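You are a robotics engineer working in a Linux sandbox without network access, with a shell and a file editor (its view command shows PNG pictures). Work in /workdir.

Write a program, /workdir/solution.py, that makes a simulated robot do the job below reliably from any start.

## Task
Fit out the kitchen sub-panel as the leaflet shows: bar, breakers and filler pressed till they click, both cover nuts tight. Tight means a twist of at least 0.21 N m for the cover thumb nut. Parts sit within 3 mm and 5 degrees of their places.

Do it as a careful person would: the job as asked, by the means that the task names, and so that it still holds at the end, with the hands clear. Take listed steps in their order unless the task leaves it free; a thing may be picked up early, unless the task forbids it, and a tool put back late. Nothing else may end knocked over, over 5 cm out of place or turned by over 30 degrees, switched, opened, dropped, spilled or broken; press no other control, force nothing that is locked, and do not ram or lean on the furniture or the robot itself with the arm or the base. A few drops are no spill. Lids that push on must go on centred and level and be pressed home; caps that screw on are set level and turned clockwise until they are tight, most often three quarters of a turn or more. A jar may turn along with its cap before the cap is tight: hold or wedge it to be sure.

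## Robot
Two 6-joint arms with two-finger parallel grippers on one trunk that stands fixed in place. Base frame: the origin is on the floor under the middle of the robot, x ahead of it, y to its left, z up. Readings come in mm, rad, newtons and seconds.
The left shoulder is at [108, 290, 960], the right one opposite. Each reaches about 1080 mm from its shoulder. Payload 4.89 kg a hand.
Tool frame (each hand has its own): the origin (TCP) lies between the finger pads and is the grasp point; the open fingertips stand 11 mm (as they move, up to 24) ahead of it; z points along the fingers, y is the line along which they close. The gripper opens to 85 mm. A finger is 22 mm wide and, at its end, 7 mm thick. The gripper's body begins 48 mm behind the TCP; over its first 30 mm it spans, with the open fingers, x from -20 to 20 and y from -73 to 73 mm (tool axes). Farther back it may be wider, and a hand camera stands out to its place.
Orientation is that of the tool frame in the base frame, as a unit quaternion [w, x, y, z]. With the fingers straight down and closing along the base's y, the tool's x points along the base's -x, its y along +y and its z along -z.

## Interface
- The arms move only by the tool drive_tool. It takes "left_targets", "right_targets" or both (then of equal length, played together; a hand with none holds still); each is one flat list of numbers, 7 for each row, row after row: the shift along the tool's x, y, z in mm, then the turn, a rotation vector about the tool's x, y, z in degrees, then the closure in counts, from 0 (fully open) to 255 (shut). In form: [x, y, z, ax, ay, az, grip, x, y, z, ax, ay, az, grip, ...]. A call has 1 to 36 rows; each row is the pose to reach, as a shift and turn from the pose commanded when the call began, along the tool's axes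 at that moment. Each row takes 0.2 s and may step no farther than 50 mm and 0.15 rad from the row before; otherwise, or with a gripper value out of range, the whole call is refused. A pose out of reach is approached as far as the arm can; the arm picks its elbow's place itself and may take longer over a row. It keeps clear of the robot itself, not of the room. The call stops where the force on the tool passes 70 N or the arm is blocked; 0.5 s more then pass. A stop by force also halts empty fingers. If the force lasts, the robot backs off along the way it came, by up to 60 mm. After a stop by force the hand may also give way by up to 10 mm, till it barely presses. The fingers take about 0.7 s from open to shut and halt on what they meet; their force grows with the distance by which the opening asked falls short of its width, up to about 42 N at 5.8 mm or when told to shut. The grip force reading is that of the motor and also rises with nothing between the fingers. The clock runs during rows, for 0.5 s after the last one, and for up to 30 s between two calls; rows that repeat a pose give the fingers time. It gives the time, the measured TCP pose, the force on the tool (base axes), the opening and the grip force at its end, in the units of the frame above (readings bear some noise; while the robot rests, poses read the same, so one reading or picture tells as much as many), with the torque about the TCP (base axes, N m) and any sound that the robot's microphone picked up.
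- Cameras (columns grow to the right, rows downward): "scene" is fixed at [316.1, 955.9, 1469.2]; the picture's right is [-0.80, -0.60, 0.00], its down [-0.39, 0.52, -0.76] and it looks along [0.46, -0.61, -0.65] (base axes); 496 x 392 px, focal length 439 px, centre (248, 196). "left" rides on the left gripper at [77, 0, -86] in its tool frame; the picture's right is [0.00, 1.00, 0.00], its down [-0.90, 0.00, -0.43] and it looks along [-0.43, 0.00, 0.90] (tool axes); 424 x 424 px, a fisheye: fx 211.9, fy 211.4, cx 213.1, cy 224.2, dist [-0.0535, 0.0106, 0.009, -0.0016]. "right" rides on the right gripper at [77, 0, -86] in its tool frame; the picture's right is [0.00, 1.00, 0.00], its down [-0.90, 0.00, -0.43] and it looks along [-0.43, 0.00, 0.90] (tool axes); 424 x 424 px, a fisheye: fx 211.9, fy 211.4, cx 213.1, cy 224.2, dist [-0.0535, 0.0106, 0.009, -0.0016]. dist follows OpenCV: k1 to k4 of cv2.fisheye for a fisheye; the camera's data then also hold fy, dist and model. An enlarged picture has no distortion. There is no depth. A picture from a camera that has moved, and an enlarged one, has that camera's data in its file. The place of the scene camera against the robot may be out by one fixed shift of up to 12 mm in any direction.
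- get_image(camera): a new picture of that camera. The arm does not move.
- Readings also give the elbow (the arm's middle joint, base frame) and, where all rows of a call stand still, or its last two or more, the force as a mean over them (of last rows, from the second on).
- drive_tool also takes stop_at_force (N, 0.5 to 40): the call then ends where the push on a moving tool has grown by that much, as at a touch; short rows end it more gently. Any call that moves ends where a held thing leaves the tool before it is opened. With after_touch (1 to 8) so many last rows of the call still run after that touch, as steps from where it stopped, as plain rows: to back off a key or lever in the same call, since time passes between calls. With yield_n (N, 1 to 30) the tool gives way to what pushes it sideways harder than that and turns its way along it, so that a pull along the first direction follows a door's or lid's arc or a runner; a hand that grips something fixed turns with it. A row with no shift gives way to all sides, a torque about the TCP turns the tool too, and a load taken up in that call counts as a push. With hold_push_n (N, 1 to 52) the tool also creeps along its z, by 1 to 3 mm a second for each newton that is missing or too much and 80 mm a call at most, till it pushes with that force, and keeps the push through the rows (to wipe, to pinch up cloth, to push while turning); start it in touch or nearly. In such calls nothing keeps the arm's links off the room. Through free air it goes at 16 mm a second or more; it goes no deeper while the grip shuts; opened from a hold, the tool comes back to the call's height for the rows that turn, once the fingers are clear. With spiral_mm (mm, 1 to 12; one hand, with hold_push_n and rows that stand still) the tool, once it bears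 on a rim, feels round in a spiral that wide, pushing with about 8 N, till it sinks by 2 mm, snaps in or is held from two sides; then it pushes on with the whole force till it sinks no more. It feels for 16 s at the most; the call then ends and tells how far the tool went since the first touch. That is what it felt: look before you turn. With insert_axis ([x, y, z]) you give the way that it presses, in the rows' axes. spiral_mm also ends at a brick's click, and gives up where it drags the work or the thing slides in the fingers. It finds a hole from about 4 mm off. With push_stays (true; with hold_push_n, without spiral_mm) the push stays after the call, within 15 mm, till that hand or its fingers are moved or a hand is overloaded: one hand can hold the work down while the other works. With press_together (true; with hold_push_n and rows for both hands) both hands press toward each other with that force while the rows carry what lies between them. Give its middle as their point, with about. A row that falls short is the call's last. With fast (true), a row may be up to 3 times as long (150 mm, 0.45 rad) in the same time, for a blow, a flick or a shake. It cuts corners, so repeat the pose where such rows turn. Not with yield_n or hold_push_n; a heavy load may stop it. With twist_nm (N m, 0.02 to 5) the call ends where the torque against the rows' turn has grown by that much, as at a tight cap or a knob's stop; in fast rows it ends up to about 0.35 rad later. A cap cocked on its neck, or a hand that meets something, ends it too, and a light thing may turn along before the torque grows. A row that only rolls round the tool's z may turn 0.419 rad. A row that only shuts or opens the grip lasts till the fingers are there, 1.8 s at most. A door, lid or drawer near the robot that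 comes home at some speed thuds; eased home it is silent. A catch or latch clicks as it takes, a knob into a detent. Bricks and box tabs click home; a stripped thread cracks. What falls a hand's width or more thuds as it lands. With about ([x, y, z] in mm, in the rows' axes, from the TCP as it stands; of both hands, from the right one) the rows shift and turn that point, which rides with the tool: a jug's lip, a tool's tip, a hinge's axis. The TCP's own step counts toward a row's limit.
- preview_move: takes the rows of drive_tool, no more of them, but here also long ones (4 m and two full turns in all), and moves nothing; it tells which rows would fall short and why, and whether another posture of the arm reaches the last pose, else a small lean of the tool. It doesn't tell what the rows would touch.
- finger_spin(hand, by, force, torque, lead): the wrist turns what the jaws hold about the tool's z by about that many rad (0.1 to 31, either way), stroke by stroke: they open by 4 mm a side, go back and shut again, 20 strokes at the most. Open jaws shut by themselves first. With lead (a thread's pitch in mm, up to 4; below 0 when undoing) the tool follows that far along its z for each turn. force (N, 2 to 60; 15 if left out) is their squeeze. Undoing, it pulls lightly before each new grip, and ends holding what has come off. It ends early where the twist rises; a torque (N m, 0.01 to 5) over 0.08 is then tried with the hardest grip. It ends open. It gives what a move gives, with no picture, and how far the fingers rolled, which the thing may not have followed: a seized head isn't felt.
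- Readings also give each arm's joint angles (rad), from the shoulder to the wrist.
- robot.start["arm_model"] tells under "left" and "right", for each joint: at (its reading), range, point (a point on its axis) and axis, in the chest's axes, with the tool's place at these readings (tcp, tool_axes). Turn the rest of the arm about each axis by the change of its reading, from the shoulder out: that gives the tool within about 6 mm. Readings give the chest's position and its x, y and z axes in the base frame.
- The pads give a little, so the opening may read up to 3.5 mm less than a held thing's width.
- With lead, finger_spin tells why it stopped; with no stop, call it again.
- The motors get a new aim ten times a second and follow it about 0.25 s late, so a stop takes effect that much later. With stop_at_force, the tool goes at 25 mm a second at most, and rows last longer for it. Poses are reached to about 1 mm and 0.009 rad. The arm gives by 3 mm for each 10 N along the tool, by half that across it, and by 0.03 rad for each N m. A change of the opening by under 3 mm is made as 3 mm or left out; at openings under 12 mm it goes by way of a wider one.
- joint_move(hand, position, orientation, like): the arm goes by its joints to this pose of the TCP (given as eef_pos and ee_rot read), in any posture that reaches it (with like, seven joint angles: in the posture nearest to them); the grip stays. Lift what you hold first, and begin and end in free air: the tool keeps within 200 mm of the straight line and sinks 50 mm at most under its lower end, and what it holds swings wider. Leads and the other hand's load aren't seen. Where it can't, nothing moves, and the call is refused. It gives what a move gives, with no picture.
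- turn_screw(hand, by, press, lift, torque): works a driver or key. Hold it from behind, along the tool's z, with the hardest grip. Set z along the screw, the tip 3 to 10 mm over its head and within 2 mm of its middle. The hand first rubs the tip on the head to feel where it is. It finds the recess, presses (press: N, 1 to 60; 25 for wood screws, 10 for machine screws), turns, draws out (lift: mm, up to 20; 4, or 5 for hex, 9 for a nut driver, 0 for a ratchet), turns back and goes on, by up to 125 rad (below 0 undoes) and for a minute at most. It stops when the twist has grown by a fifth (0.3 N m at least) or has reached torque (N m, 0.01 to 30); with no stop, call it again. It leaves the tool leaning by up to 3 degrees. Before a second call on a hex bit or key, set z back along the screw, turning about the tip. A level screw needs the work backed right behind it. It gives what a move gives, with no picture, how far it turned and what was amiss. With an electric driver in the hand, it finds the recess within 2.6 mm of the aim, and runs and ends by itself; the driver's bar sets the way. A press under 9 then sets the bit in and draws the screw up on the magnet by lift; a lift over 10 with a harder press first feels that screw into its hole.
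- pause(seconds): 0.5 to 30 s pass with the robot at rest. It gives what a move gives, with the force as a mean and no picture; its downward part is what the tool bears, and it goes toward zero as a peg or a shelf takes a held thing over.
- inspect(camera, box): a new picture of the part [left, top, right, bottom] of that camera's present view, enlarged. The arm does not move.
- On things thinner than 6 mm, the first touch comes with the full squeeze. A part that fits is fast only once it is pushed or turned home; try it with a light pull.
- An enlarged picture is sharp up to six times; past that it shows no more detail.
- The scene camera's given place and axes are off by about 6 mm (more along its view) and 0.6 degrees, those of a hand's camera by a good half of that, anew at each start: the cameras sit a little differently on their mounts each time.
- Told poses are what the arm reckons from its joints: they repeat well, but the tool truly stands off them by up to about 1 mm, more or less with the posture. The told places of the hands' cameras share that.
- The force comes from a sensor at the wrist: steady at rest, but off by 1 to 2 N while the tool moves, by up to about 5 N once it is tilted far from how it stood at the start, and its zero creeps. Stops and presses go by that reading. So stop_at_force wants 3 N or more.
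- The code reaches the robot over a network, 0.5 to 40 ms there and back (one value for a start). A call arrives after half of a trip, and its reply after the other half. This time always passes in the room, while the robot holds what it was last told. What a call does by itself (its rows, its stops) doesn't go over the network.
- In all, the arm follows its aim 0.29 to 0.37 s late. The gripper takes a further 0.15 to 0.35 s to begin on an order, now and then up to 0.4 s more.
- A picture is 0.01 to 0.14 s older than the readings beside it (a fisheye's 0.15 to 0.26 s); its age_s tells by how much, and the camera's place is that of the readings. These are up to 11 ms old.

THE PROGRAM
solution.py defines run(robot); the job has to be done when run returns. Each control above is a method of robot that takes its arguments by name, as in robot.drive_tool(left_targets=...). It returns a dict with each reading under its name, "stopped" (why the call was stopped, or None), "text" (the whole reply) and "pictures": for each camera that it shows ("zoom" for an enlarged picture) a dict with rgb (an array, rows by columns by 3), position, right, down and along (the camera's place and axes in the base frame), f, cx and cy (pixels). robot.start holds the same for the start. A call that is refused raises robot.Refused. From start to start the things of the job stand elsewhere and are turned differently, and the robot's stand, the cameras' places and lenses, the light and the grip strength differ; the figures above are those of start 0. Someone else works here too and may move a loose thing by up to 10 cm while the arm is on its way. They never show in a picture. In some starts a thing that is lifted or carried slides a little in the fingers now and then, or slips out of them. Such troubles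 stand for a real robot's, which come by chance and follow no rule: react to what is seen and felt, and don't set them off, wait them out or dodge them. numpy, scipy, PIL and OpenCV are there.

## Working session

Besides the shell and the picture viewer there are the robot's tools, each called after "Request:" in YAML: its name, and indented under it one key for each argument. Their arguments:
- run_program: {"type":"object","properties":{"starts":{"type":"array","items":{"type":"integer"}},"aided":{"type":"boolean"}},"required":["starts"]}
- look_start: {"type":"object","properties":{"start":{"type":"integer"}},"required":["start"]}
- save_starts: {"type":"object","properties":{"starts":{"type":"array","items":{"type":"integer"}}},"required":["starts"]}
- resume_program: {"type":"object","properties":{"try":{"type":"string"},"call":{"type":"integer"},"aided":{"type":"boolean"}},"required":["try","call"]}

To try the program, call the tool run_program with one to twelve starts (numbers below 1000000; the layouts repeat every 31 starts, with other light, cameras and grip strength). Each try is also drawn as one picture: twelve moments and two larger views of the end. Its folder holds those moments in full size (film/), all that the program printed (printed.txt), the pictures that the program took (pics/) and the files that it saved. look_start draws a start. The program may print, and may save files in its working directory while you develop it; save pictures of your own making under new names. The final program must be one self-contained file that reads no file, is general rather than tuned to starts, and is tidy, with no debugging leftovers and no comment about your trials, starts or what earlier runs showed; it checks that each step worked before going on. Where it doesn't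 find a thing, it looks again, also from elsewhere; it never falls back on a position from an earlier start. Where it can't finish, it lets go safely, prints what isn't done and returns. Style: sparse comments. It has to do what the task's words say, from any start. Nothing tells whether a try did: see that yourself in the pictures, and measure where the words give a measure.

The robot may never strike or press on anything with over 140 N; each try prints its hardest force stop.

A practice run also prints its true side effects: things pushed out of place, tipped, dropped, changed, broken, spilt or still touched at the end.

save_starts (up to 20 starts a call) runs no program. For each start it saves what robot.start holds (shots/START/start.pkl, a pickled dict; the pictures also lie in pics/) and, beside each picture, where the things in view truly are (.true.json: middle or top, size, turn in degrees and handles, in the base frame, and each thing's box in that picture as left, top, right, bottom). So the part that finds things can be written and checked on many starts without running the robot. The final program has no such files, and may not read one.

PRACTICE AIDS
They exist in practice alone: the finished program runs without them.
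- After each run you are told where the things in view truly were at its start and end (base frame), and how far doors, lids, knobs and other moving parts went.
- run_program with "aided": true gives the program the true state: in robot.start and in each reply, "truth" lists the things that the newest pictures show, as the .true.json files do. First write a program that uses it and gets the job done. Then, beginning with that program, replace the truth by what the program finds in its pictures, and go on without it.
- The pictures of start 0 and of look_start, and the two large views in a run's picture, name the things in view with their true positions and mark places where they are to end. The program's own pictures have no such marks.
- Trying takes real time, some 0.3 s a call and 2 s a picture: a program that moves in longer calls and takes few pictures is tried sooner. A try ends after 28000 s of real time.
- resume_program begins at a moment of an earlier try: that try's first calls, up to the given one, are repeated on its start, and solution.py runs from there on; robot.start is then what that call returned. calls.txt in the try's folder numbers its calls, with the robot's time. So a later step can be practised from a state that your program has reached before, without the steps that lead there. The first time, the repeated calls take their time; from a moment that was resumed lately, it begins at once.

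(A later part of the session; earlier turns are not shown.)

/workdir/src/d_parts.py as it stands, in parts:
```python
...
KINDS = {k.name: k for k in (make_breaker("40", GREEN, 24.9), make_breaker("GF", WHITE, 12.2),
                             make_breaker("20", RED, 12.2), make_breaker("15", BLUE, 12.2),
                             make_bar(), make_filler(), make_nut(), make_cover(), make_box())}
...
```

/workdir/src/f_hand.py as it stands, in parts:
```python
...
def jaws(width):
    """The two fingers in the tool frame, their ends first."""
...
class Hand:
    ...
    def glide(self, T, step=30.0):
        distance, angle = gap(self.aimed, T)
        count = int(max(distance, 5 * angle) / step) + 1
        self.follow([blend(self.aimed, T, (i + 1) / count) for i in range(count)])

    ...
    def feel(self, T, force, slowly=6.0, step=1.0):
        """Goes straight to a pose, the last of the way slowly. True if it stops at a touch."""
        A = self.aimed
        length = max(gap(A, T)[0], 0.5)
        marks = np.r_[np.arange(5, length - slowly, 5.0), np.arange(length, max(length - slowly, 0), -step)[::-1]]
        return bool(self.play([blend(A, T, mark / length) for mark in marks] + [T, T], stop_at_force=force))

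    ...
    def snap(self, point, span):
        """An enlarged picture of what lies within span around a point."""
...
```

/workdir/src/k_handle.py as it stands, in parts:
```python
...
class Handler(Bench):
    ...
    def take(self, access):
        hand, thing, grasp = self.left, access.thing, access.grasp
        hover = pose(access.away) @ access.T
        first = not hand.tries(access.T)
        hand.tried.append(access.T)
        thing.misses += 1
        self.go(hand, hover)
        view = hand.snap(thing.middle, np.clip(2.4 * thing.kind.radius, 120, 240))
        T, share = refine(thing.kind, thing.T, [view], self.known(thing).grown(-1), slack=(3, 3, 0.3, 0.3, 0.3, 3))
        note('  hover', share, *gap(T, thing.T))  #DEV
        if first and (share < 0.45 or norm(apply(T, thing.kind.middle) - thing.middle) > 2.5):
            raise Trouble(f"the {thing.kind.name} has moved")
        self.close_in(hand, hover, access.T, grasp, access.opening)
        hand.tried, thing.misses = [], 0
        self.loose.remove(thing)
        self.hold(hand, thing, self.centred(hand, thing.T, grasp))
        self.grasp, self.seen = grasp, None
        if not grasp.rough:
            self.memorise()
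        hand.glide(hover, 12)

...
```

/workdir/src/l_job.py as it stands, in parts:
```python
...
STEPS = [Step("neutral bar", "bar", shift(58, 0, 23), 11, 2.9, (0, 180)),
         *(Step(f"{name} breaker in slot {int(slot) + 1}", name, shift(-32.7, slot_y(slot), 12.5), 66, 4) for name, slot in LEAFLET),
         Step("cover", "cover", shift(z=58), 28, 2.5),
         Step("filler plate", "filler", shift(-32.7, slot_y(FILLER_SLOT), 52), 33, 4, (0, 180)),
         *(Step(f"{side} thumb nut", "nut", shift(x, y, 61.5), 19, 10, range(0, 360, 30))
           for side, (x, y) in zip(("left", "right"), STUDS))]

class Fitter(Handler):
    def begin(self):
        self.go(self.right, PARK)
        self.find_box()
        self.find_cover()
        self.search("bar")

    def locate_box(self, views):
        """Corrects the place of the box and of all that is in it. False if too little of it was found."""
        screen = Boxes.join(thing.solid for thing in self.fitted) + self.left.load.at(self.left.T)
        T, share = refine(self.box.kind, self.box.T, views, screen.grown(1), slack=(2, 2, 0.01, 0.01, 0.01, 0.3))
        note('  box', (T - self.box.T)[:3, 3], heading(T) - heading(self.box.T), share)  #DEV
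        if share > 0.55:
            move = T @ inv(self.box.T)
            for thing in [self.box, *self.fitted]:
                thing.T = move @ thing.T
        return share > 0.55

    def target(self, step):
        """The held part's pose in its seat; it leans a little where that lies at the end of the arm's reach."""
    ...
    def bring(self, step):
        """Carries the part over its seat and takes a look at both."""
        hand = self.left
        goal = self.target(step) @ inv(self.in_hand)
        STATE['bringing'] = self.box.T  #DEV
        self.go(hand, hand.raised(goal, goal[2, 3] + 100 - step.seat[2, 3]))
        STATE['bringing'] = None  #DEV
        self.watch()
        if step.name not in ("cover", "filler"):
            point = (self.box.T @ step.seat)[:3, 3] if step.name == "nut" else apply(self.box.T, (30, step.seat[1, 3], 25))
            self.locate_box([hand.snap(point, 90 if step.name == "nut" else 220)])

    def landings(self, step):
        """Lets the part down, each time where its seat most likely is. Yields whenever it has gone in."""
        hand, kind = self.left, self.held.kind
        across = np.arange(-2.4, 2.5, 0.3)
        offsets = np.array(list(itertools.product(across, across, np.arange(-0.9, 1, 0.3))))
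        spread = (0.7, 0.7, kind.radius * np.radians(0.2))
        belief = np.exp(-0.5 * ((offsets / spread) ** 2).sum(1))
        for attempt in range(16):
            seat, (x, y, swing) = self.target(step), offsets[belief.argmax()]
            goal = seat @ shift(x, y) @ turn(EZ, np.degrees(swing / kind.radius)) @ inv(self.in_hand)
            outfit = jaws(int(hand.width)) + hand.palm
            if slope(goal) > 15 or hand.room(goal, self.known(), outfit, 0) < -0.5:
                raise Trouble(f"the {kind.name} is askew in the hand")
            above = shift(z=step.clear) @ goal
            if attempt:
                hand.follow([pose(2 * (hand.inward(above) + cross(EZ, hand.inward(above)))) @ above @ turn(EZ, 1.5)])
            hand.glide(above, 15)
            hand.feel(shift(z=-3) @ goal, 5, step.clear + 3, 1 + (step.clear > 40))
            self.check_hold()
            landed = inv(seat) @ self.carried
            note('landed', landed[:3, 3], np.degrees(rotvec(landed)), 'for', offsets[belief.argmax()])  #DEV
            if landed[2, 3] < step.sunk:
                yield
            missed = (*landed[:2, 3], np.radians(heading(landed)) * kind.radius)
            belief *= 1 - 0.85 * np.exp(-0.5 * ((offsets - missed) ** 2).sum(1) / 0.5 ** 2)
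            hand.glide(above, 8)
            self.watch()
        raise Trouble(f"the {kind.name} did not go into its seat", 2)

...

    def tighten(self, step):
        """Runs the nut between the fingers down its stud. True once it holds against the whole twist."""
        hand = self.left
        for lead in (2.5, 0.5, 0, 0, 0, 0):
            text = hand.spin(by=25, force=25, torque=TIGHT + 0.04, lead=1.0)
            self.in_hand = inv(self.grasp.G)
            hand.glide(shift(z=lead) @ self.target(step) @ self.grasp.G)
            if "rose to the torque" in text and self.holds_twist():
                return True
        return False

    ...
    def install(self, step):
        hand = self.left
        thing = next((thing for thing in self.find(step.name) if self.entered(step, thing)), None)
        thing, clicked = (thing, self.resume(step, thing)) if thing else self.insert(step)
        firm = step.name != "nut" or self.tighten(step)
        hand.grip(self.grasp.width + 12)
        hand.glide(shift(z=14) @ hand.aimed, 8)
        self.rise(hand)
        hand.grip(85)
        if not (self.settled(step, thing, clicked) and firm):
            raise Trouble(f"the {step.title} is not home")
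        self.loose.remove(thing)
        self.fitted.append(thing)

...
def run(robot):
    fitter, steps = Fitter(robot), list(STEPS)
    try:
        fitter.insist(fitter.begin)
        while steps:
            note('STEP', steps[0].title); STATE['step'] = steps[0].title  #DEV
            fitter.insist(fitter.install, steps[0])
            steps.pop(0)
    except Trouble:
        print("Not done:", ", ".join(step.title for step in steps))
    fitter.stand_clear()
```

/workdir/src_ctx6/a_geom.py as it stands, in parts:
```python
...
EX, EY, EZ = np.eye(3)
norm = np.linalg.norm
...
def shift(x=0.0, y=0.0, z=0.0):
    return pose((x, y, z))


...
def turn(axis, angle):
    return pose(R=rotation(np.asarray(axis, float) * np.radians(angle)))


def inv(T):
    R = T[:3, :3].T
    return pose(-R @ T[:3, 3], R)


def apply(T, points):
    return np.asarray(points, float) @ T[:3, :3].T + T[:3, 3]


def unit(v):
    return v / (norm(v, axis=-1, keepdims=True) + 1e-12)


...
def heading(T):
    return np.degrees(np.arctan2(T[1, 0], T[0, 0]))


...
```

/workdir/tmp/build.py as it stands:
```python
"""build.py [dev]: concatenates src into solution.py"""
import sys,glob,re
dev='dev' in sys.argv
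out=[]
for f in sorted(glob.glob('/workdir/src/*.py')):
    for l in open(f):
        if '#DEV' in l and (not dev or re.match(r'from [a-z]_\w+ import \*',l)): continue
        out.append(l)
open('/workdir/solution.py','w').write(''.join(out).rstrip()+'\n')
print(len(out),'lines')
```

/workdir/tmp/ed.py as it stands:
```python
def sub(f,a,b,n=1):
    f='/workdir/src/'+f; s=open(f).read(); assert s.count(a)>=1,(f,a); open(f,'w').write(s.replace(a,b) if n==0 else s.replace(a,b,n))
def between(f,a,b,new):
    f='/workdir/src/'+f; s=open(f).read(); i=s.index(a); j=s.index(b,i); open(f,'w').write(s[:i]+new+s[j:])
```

```bash
cd /workdir && sed -n '/^STEP\|seated cover/,$p' runs/026_start4/trace.txt | sed -n '/sight nut/,$p' | cut -c1-210 | grep -v "watch 0.[6-9]" | grep  "EXP\|stop_at_force': [12]5\|spiral\|SLIDE\|F \[[^]]*[0-9][0-9]\.[0-9]"
```

```text
   #110 drive l17 t286 {'stop_at_force': 15} [902.1, 234.9, 854.7] F [-2.0, 0.1, 1.0] w 27.50 47.20 STOP stopped in row 9 (left hand): force got 
EXP press15 1.50 0 [ 0.85  0.59 11.5 ] [ 0.58  0.35 11.11] [-2.   0.1  1. ] 
   #116 drive l17 t296 {'stop_at_force': 15} [901.9, 232.0, 856.1] F [0.2, -0.4, 1.4] w 27.50 46.60 STOP stopped in row 10 (left hand): force got 
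EXP press15 0 -2.50 [ 0.56 -2.54 12.5 ] [ 0.66 -2.5  12.5 ] [ 0.2 -0.4  1.4] 
   #122 drive l17 t307 {'stop_at_force': 15} [900.4, 235.1, 849.1] F [0.1, -1.1, 1.7] w 27.50 47.10 STOP stopped in row 16 (left hand): force got 
EXP press15 -2 2 [-1.48  1.35 11.3 ] [-0.84  0.38  5.5 ] [ 0.1 -1.1  1.7] 
   #128 drive l17 t317 {'stop_at_force': 15} [905.7, 235.2, 856.1] F [-0.4, -0.3, 1.5] w 27.50 47.30 STOP stopped in row 10 (left hand): force got 
EXP press15 3.50 1.50 [ 4.57  0.47 12.6 ] [ 4.47  0.47 12.5 ] [-0.4 -0.3  1.5] 
   #134 drive l17 t327 {'stop_at_force': 15} [900.4, 234.7, 849.0] F [-1.1, 2.0, 1.3] w 27.50 46.90 STOP stopped in row 10 (left hand): force got 
EXP press15 -1.50 -1.50 [-0.33 -0.61 11.  ] [-0.77  0.03  5.4 ] [-1.1  2.   1.3] 
SLIDE nut 0.94 [-0.76 -0.01  0.47] 0.50 down [0.01 0.   1.  ]
   #140 drive l17 t339 {'stop_at_force': 25} [902.5, 234.9, 848.3] F [-4.2, -0.2, 14.5] w 26.00 46.90  
EXP press25 1.50 0 [ 1.31  0.27 10.95] [1.81 0.11 4.25] [-4.2 -0.2 14.5] 
   #142 drive l3 t342  [902.2, 236.4, 855.9] F [-1.3, 3.8, -18.1] w 26.00 46.50  
SLIDE nut 0.78 [ 2.48  0.01 -1.28] 0.00 down [-0.01  0.01  1.  ]
   #144 drive l4 t344  [901.2, 235.6, 857.9] F [2.0, 7.5, -24.4] w 26.00 47.60  
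   #145 drive l3 t345  [899.6, 231.9, 864.9] F [-1.6, 2.3, -19.0] w 26.00 46.90  
   #146 drive l4 t346  [902.8, 232.0, 862.6] F [-0.7, 2.5, -18.1] w 26.50 47.00  
   #147 drive l24 t350 {'stop_at_force': 5} [904.6, 230.5, 860.3] F [-0.5, -1.3, -16.2] w 26.50 46.80 STOP stopped in row 13 (left hand): force got 
   #148 drive l17 t352 {'stop_at_force': 25} [904.0, 230.8, 862.6] F [-0.7, -0.1, 0.8] w 26.50 46.30 STOP stopped in row 12 (left hand): force got 
EXP press25 0 -2.50 [ 1.38 -3.92 17.54] [ 0.83 -3.56 19.84] [-0.7 -0.1  0.8] 
SLIDE nut 0.75 [0.09 0.02 0.51] 0.00 down [-0.   -0.01  1.  ]
   #153 drive l3 t358  [898.6, 238.2, 866.8] F [-0.7, -4.5, 15.9] w 26.50 46.90  
   #154 drive l4 t360  [899.2, 238.0, 866.8] F [-8.2, 0.0, 24.3] w 26.00 47.40  
   #155 drive l3 t361  [901.2, 237.8, 866.3] F [-10.5, 3.0, 30.8] w 26.00 46.40  
   #157 drive l17 t366 {'stop_at_force': 25} [903.9, 238.3, 862.2] F [-1.5, -1.0, 3.7] w 26.00 47.10 STOP stopped in row 17 (left hand): force got 
EXP press25 -2 2 [-0.39  3.6  19.45] [ 0.58  3.7  18.94] [-1.5 -1.   3.7] 
SLIDE nut 0.74 [ 1.05  0.02 -4.62] 0.00 down [-0. -0.  1.]
   #161 drive l3 t371  [904.8, 237.9, 861.7] F [-5.8, -0.4, 16.5] w 26.00 46.60  
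   #162 drive l4 t372  [907.7, 237.1, 861.7] F [-7.5, 1.6, 23.8] w 26.00 47.30  
   #163 drive l3 t374  [908.1, 236.9, 861.6] F [-8.4, 4.1, 29.5] w 26.00 46.80  
   #165 drive l17 t379 {'stop_at_force': 25} [911.4, 235.7, 860.3] F [-1.4, 1.3, 26.2] w 26.00 46.40  
EXP press25 3.50 1.50 [ 6.    1.85 21.76] [ 7.1   1.05 21.66] [-1.4  1.3 26.2] 
SLIDE nut 0.81 [ 0.88  0.01 -1.45] 3.68 down [-0.01 -0.    1.  ]
   #170 drive l3 t385  [899.9, 235.3, 860.8] F [1.7, -0.9, 13.4] w 26.00 46.80  
   #171 drive l4 t386  [901.1, 234.6, 860.7] F [-5.6, 3.7, 20.0] w 26.00 46.60  
   #172 drive l3 t388  [902.0, 234.0, 860.8] F [-9.2, 5.9, 28.8] w 26.00 47.10  
   #174 drive l17 t393 {'stop_at_force': 25} [904.1, 230.5, 853.6] F [-1.8, -1.3, 16.8] w 26.00 46.20  
EXP press25 -1.50 -1.50 [-0.47 -1.59 23.32] [-0.05 -4.14 16.15] [-1.8 -1.3 16.8] 
   #179 drive l3 t399  [902.6, 236.6, 860.3] F [-4.5, -1.3, 13.5] w 26.00 46.80  
   #180 drive l4 t400  [904.5, 236.3, 860.4] F [-6.8, 1.7, 20.0] w 26.00 46.80  
   #181 drive l3 t401  [905.2, 235.8, 860.3] F [-9.2, 5.7, 26.8] w 26.00 47.10  
   #183 drive l3 t407 {'hold_push_n': 12, 'spiral_mm': 5} [904.3, 230.6, 853.4] F [0.1, -0.7, 2.5] w 26.00 46.40 STOP stopped in row 3 (left hand): it sank and bears again, or is held from two sides; the comman
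EXP spiral 1.50 0 [ 2.81 -0.48 22.89] [ 0.42 -4.1  15.91] [ 0.1 -0.7  2.5] ['stopped in row 3 (left hand): it sank and bears again, or is held from two sides; the commanded pose is now the measured one']
   #184 drive l5 t409  [904.8, 231.3, 857.1] F [-1.9, 0.6, -17.3] w 26.00 46.90  
   #188 drive l3 t414  [901.1, 233.7, 860.1] F [-1.9, -1.9, 14.0] w 26.00 46.40  
   #189 drive l4 t415  [902.5, 233.5, 860.2] F [-6.3, 1.4, 20.6] w 26.00 47.50  
   #190 drive l3 t416  [903.7, 233.0, 860.2] F [-10.4, 3.7, 27.6] w 26.00 47.00  
   #192 drive l3 t424 {'hold_push_n': 12, 'spiral_mm': 5} [904.8, 228.1, 853.2] F [-0.6, -0.6, 2.3] w 26.00 47.10 STOP stopped in row 3 (left hand): it sank and bears again, or is held from two sides; the comma
EXP spiral 0 -2.50 [-0.01 -1.56 22.63] [ 0.74 -6.63 15.73] [-0.6 -0.6  2.3] ['stopped in row 3 (left hand): it sank and bears again, or is held from two sides; the commanded pose is now the measured one']
   #198 drive l3 t443 {'hold_push_n': 12, 'spiral_mm': 5} [894.7, 238.1, 850.4] F [-0.8, -0.3, 2.2] w 26.00 46.40 STOP stopped in row 3 (left hand): it sank and bears again, or is held from two sides; the comma
EXP spiral -2 2 [-3.37  2.61 19.62] [-8.98  2.72 12.89] [-0.8 -0.3  2.2] ['stopped in row 3 (left hand): it sank and bears again, or is held from two sides; the commanded pose is now the measured one']
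SLIDE nut 0.86 [ 0.57  0.01 -1.17] 0.00 down [0.07 0.03 1.  ]
   #205 drive l3 t467 {'hold_push_n': 12, 'spiral_mm': 5} [897.5, 236.9, 850.4] F [2.3, -3.2, 8.7] w 25.50 46.90  ['the left tool went since the first touch: [-10.1, -0.9, -4.7]']
EXP spiral 3.50 1.50 [ 2.51  3.59 18.77] [-7.1   1.43 14.07] [ 2.3 -3.2  8.7] []
   #212 drive l3 t493 {'hold_push_n': 12, 'spiral_mm': 5} [907.1, 235.8, 850.6] F [-10.6, 9.5, 10.6] w 25.50 47.10  ['the left tool went since the first touch: [4.2, 3.3, -0.2]']
EXP spiral -1.50 -1.50 [-1.56 -1.76 14.74] [ 2.41  1.44 14.27] [-10.6   9.5  10.6] []
```

```bash
cd /workdir && cat > tmp/e1.py <<'E'
from ed import *
sub('l_job.py','''class Fitter(Handler):
''','''def likeliest(kind, misses):
    """Where a seat most likely is after the misses. Each is x, y, z and a turn, as its arc at the part's end."""
    across = np.arange(-4.5, 4.6, 0.3)
    offsets = np.array(list(itertools.product(across, across, [0], np.arange(-0.9, 1, 0.3))))
    odds = -0.5 * ((offsets / (0.7, 0.7, 1, kind.radius * np.radians(0.2))) ** 2).sum(1)
    for miss in misses:
        odds += np.log(1 - 0.85 * np.exp(-2 * (((offsets - miss) * (1, 1, 0, 1)) ** 2).sum(1)))
    if kind.name == "nut" and misses:
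        # A nut stops the higher on its stud's chamfer, the farther off it is.
        errors = np.array([z - 9.2 - np.minimum(norm(offsets[:, :2] - (x, y), axis=1), 3.4) for x, y, z, _ in misses[-5:]])
        odds = 0.4 * odds - 12 * ((errors ** 2).sum(0) - errors.sum(0) ** 2 / (len(errors) + 0.1))
    return offsets[odds.argmax()]


class Fitter(Handler):
''')
between('l_job.py','        across = np.arange(-2.4','            outfit = jaws(int(hand.width))','''        misses = []
        while len(misses) < 16:
            seat, (x, y, _, swing) = self.target(step), likeliest(kind, misses)
            goal = seat @ shift(x, y) @ turn(EZ, np.degrees(swing / kind.radius)) @ inv(self.in_hand)
''')
sub('l_job.py','            if attempt:\n','            if misses:\n')
sub('l_job.py',"'for', offsets[belief.argmax()])","'for', np.array([x, y, swing]))")
between('l_job.py','            missed = (','            hand.glide(above, 8)','''            misses.append((*landed[:3, 3], np.radians(heading(landed)) * kind.radius))
''')
sub('l_job.py','''            move = T @ inv(self.box.T)
            for thing in [self.box, *self.fitted]:
                thing.T = move @ thing.T
        return share > 0.55
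''','''            self.move_box(T @ inv(self.box.T))

    def move_box(self, move):
        for thing in [self.box, *self.fitted]:
            thing.T = move @ thing.T

    def follow_nut(self, step, nut):
        """Corrects the place of the box by that of a nut on its stud."""
        self.move_box(shift(*(nut.T - self.box.T @ step.seat)[:2, 3]))
''')
sub('l_job.py','Corrects the place of the box and of all that is in it. False if too little of it was found.','Corrects the place of the box, if enough of it shows in the views.')
sub('l_job.py','''        if step.name not in ("cover", "filler"):
            point = (self.box.T @ step.seat)[:3, 3] if step.name == "nut" else apply(self.box.T, (30, step.seat[1, 3], 25))
            self.locate_box([hand.snap(point, 90 if step.name == "nut" else 220)])
''','''        if step.name not in ("cover", "filler", "nut"):
            self.locate_box([hand.snap(apply(self.box.T, (30, step.seat[1, 3], 25)), 220)])
        if step.name == 'nut' and STATE.get('offset'): self.move_box(shift(*STATE['offset'].pop(0)))  #DEV
''')
sub('l_job.py','''        firm = step.name != "nut" or self.tighten(step)
''','''        firm = step.name != "nut" or self.tighten(step, thing)
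''')
sub('l_job.py','''    def tighten(self, step):
        """Runs the nut between the fingers down its stud. True once it holds against the whole twist."""
        hand = self.left
''','''    def tighten(self, step, nut):
        """Runs the nut between the fingers down its stud. True once it holds against the whole twist."""
        hand = self.left
        self.follow_nut(step, nut)
''')
sub('l_job.py','''        self.in_hand = inv(self.grasp.G)
        goal = shift(z=max(''','''        self.in_hand = inv(self.grasp.G)
        if step.name == "nut":
            self.follow_nut(step, thing)
        goal = shift(z=max(''')
sub('l_job.py','''    fitter, steps = Fitter(robot), list(STEPS)
''','''    fitter, steps = Fitter(robot), list(STEPS)
    steps = [s for s in steps if any(k in s.title for k in STATE.get('only', ['']))]  #DEV
''')
E
cd tmp && python3 e1.py; cat > t12.py <<'E'
from off import *
k=KINDS['nut']; rng=np.random.default_rng(0)
for size in (1,2,3,4):
    ns=[]
    for _ in range(150):
        a=rng.uniform(0,7); c=size*np.array([np.cos(a),np.sin(a)]); z0=9.2+rng.normal()*.5; misses=[]
        while len(misses)<16:
            p=likeliest(k,misses)[:2]+rng.normal(size=2)*.27; r=norm(p-c)
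            if r<1.1: break
            if r<3.6: p=p+.45*unit(c-p)
            misses.append((*(p+rng.normal(size=2)*.07),z0+min(norm(p-c),3.4)+rng.normal()*.12,0))
        ns.append(len(misses))
    print(size,np.bincount(ns))
E
python3 t12.py
```

```text
1 [96 14 19 17  3  1]
2 [ 0  1 40 61 37  9  2]
3 [ 0  4  2 21 73 29 10  4  3  3  0  0  0  1]
4 [ 0  0  3  9 33 49 16 16  7  6  6  3  1  1]
```

```bash
cd /workdir && cat > tmp/e1.py <<'E'
from ed import *
sub('l_job.py','''            if landed[2, 3] < step.sunk:
                yield
''','''            if landed[2, 3] < step.sunk or (kind.name == "nut" and hand.feel(shift(z=8) @ hand.aimed, 10)):
                yield
''')
sub('l_job.py','Yields whenever it has gone in."""','Yields whenever it has gone in or caught."""')
E
cd tmp && python3 e1.py; cd ..
cat > tmp/meddle.json <<'E'
{"74": {"state": {"only": ["cover","nut"], "offset": [[2.5,0],[-1.5,2.5]]}},
 "75": {"state": {"only": ["cover","nut"], "offset": [[0,-3.5],[1.2,1.2]]}},
 "84": {"state": {"only": ["cover","nut"], "offset": [[-2,-2],[3,3]]}},
 "85": {"state": {"only": ["cover","nut"]}},
 "76": {"p": 0.6, "land": 0.25, "steps": ["breaker"]}, "77": {"p": 0.6, "land": 0.25, "steps": ["breaker"]}, "78": {"p": 0.6, "land": 0.25, "steps": ["breaker"]},
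 "79": {"p": 0.5, "land": 0.1, "steps": [""]}, "80": {"p": 0.5, "land": 0.1, "else": 0.1, "steps": [""]},
 "81": {"p": 0.8, "n": 2, "land": 0.3, "steps": ["cover", "filler", "nut"]},
 "82": {"p": 0.8, "n": 2, "land": 0.3, "steps": ["cover", "filler", "nut"]},
 "83": {"p": 0.3, "n": 2, "else": 0.3, "land": 0.1, "steps": ["bar", "filler", "nut"]}}
E
python3 tmp/build.py dev; cd tmp; nproc; python3 reg.py 023_start23 023_start3 023_start18 2>&1 | tail -4
```

```text
2124 lines
2
023_start23 12 12 72s only old [] only new []
023_start3 12 12 49s only old [] only new []
023_start18 12 12 46s only old [] only new []
```

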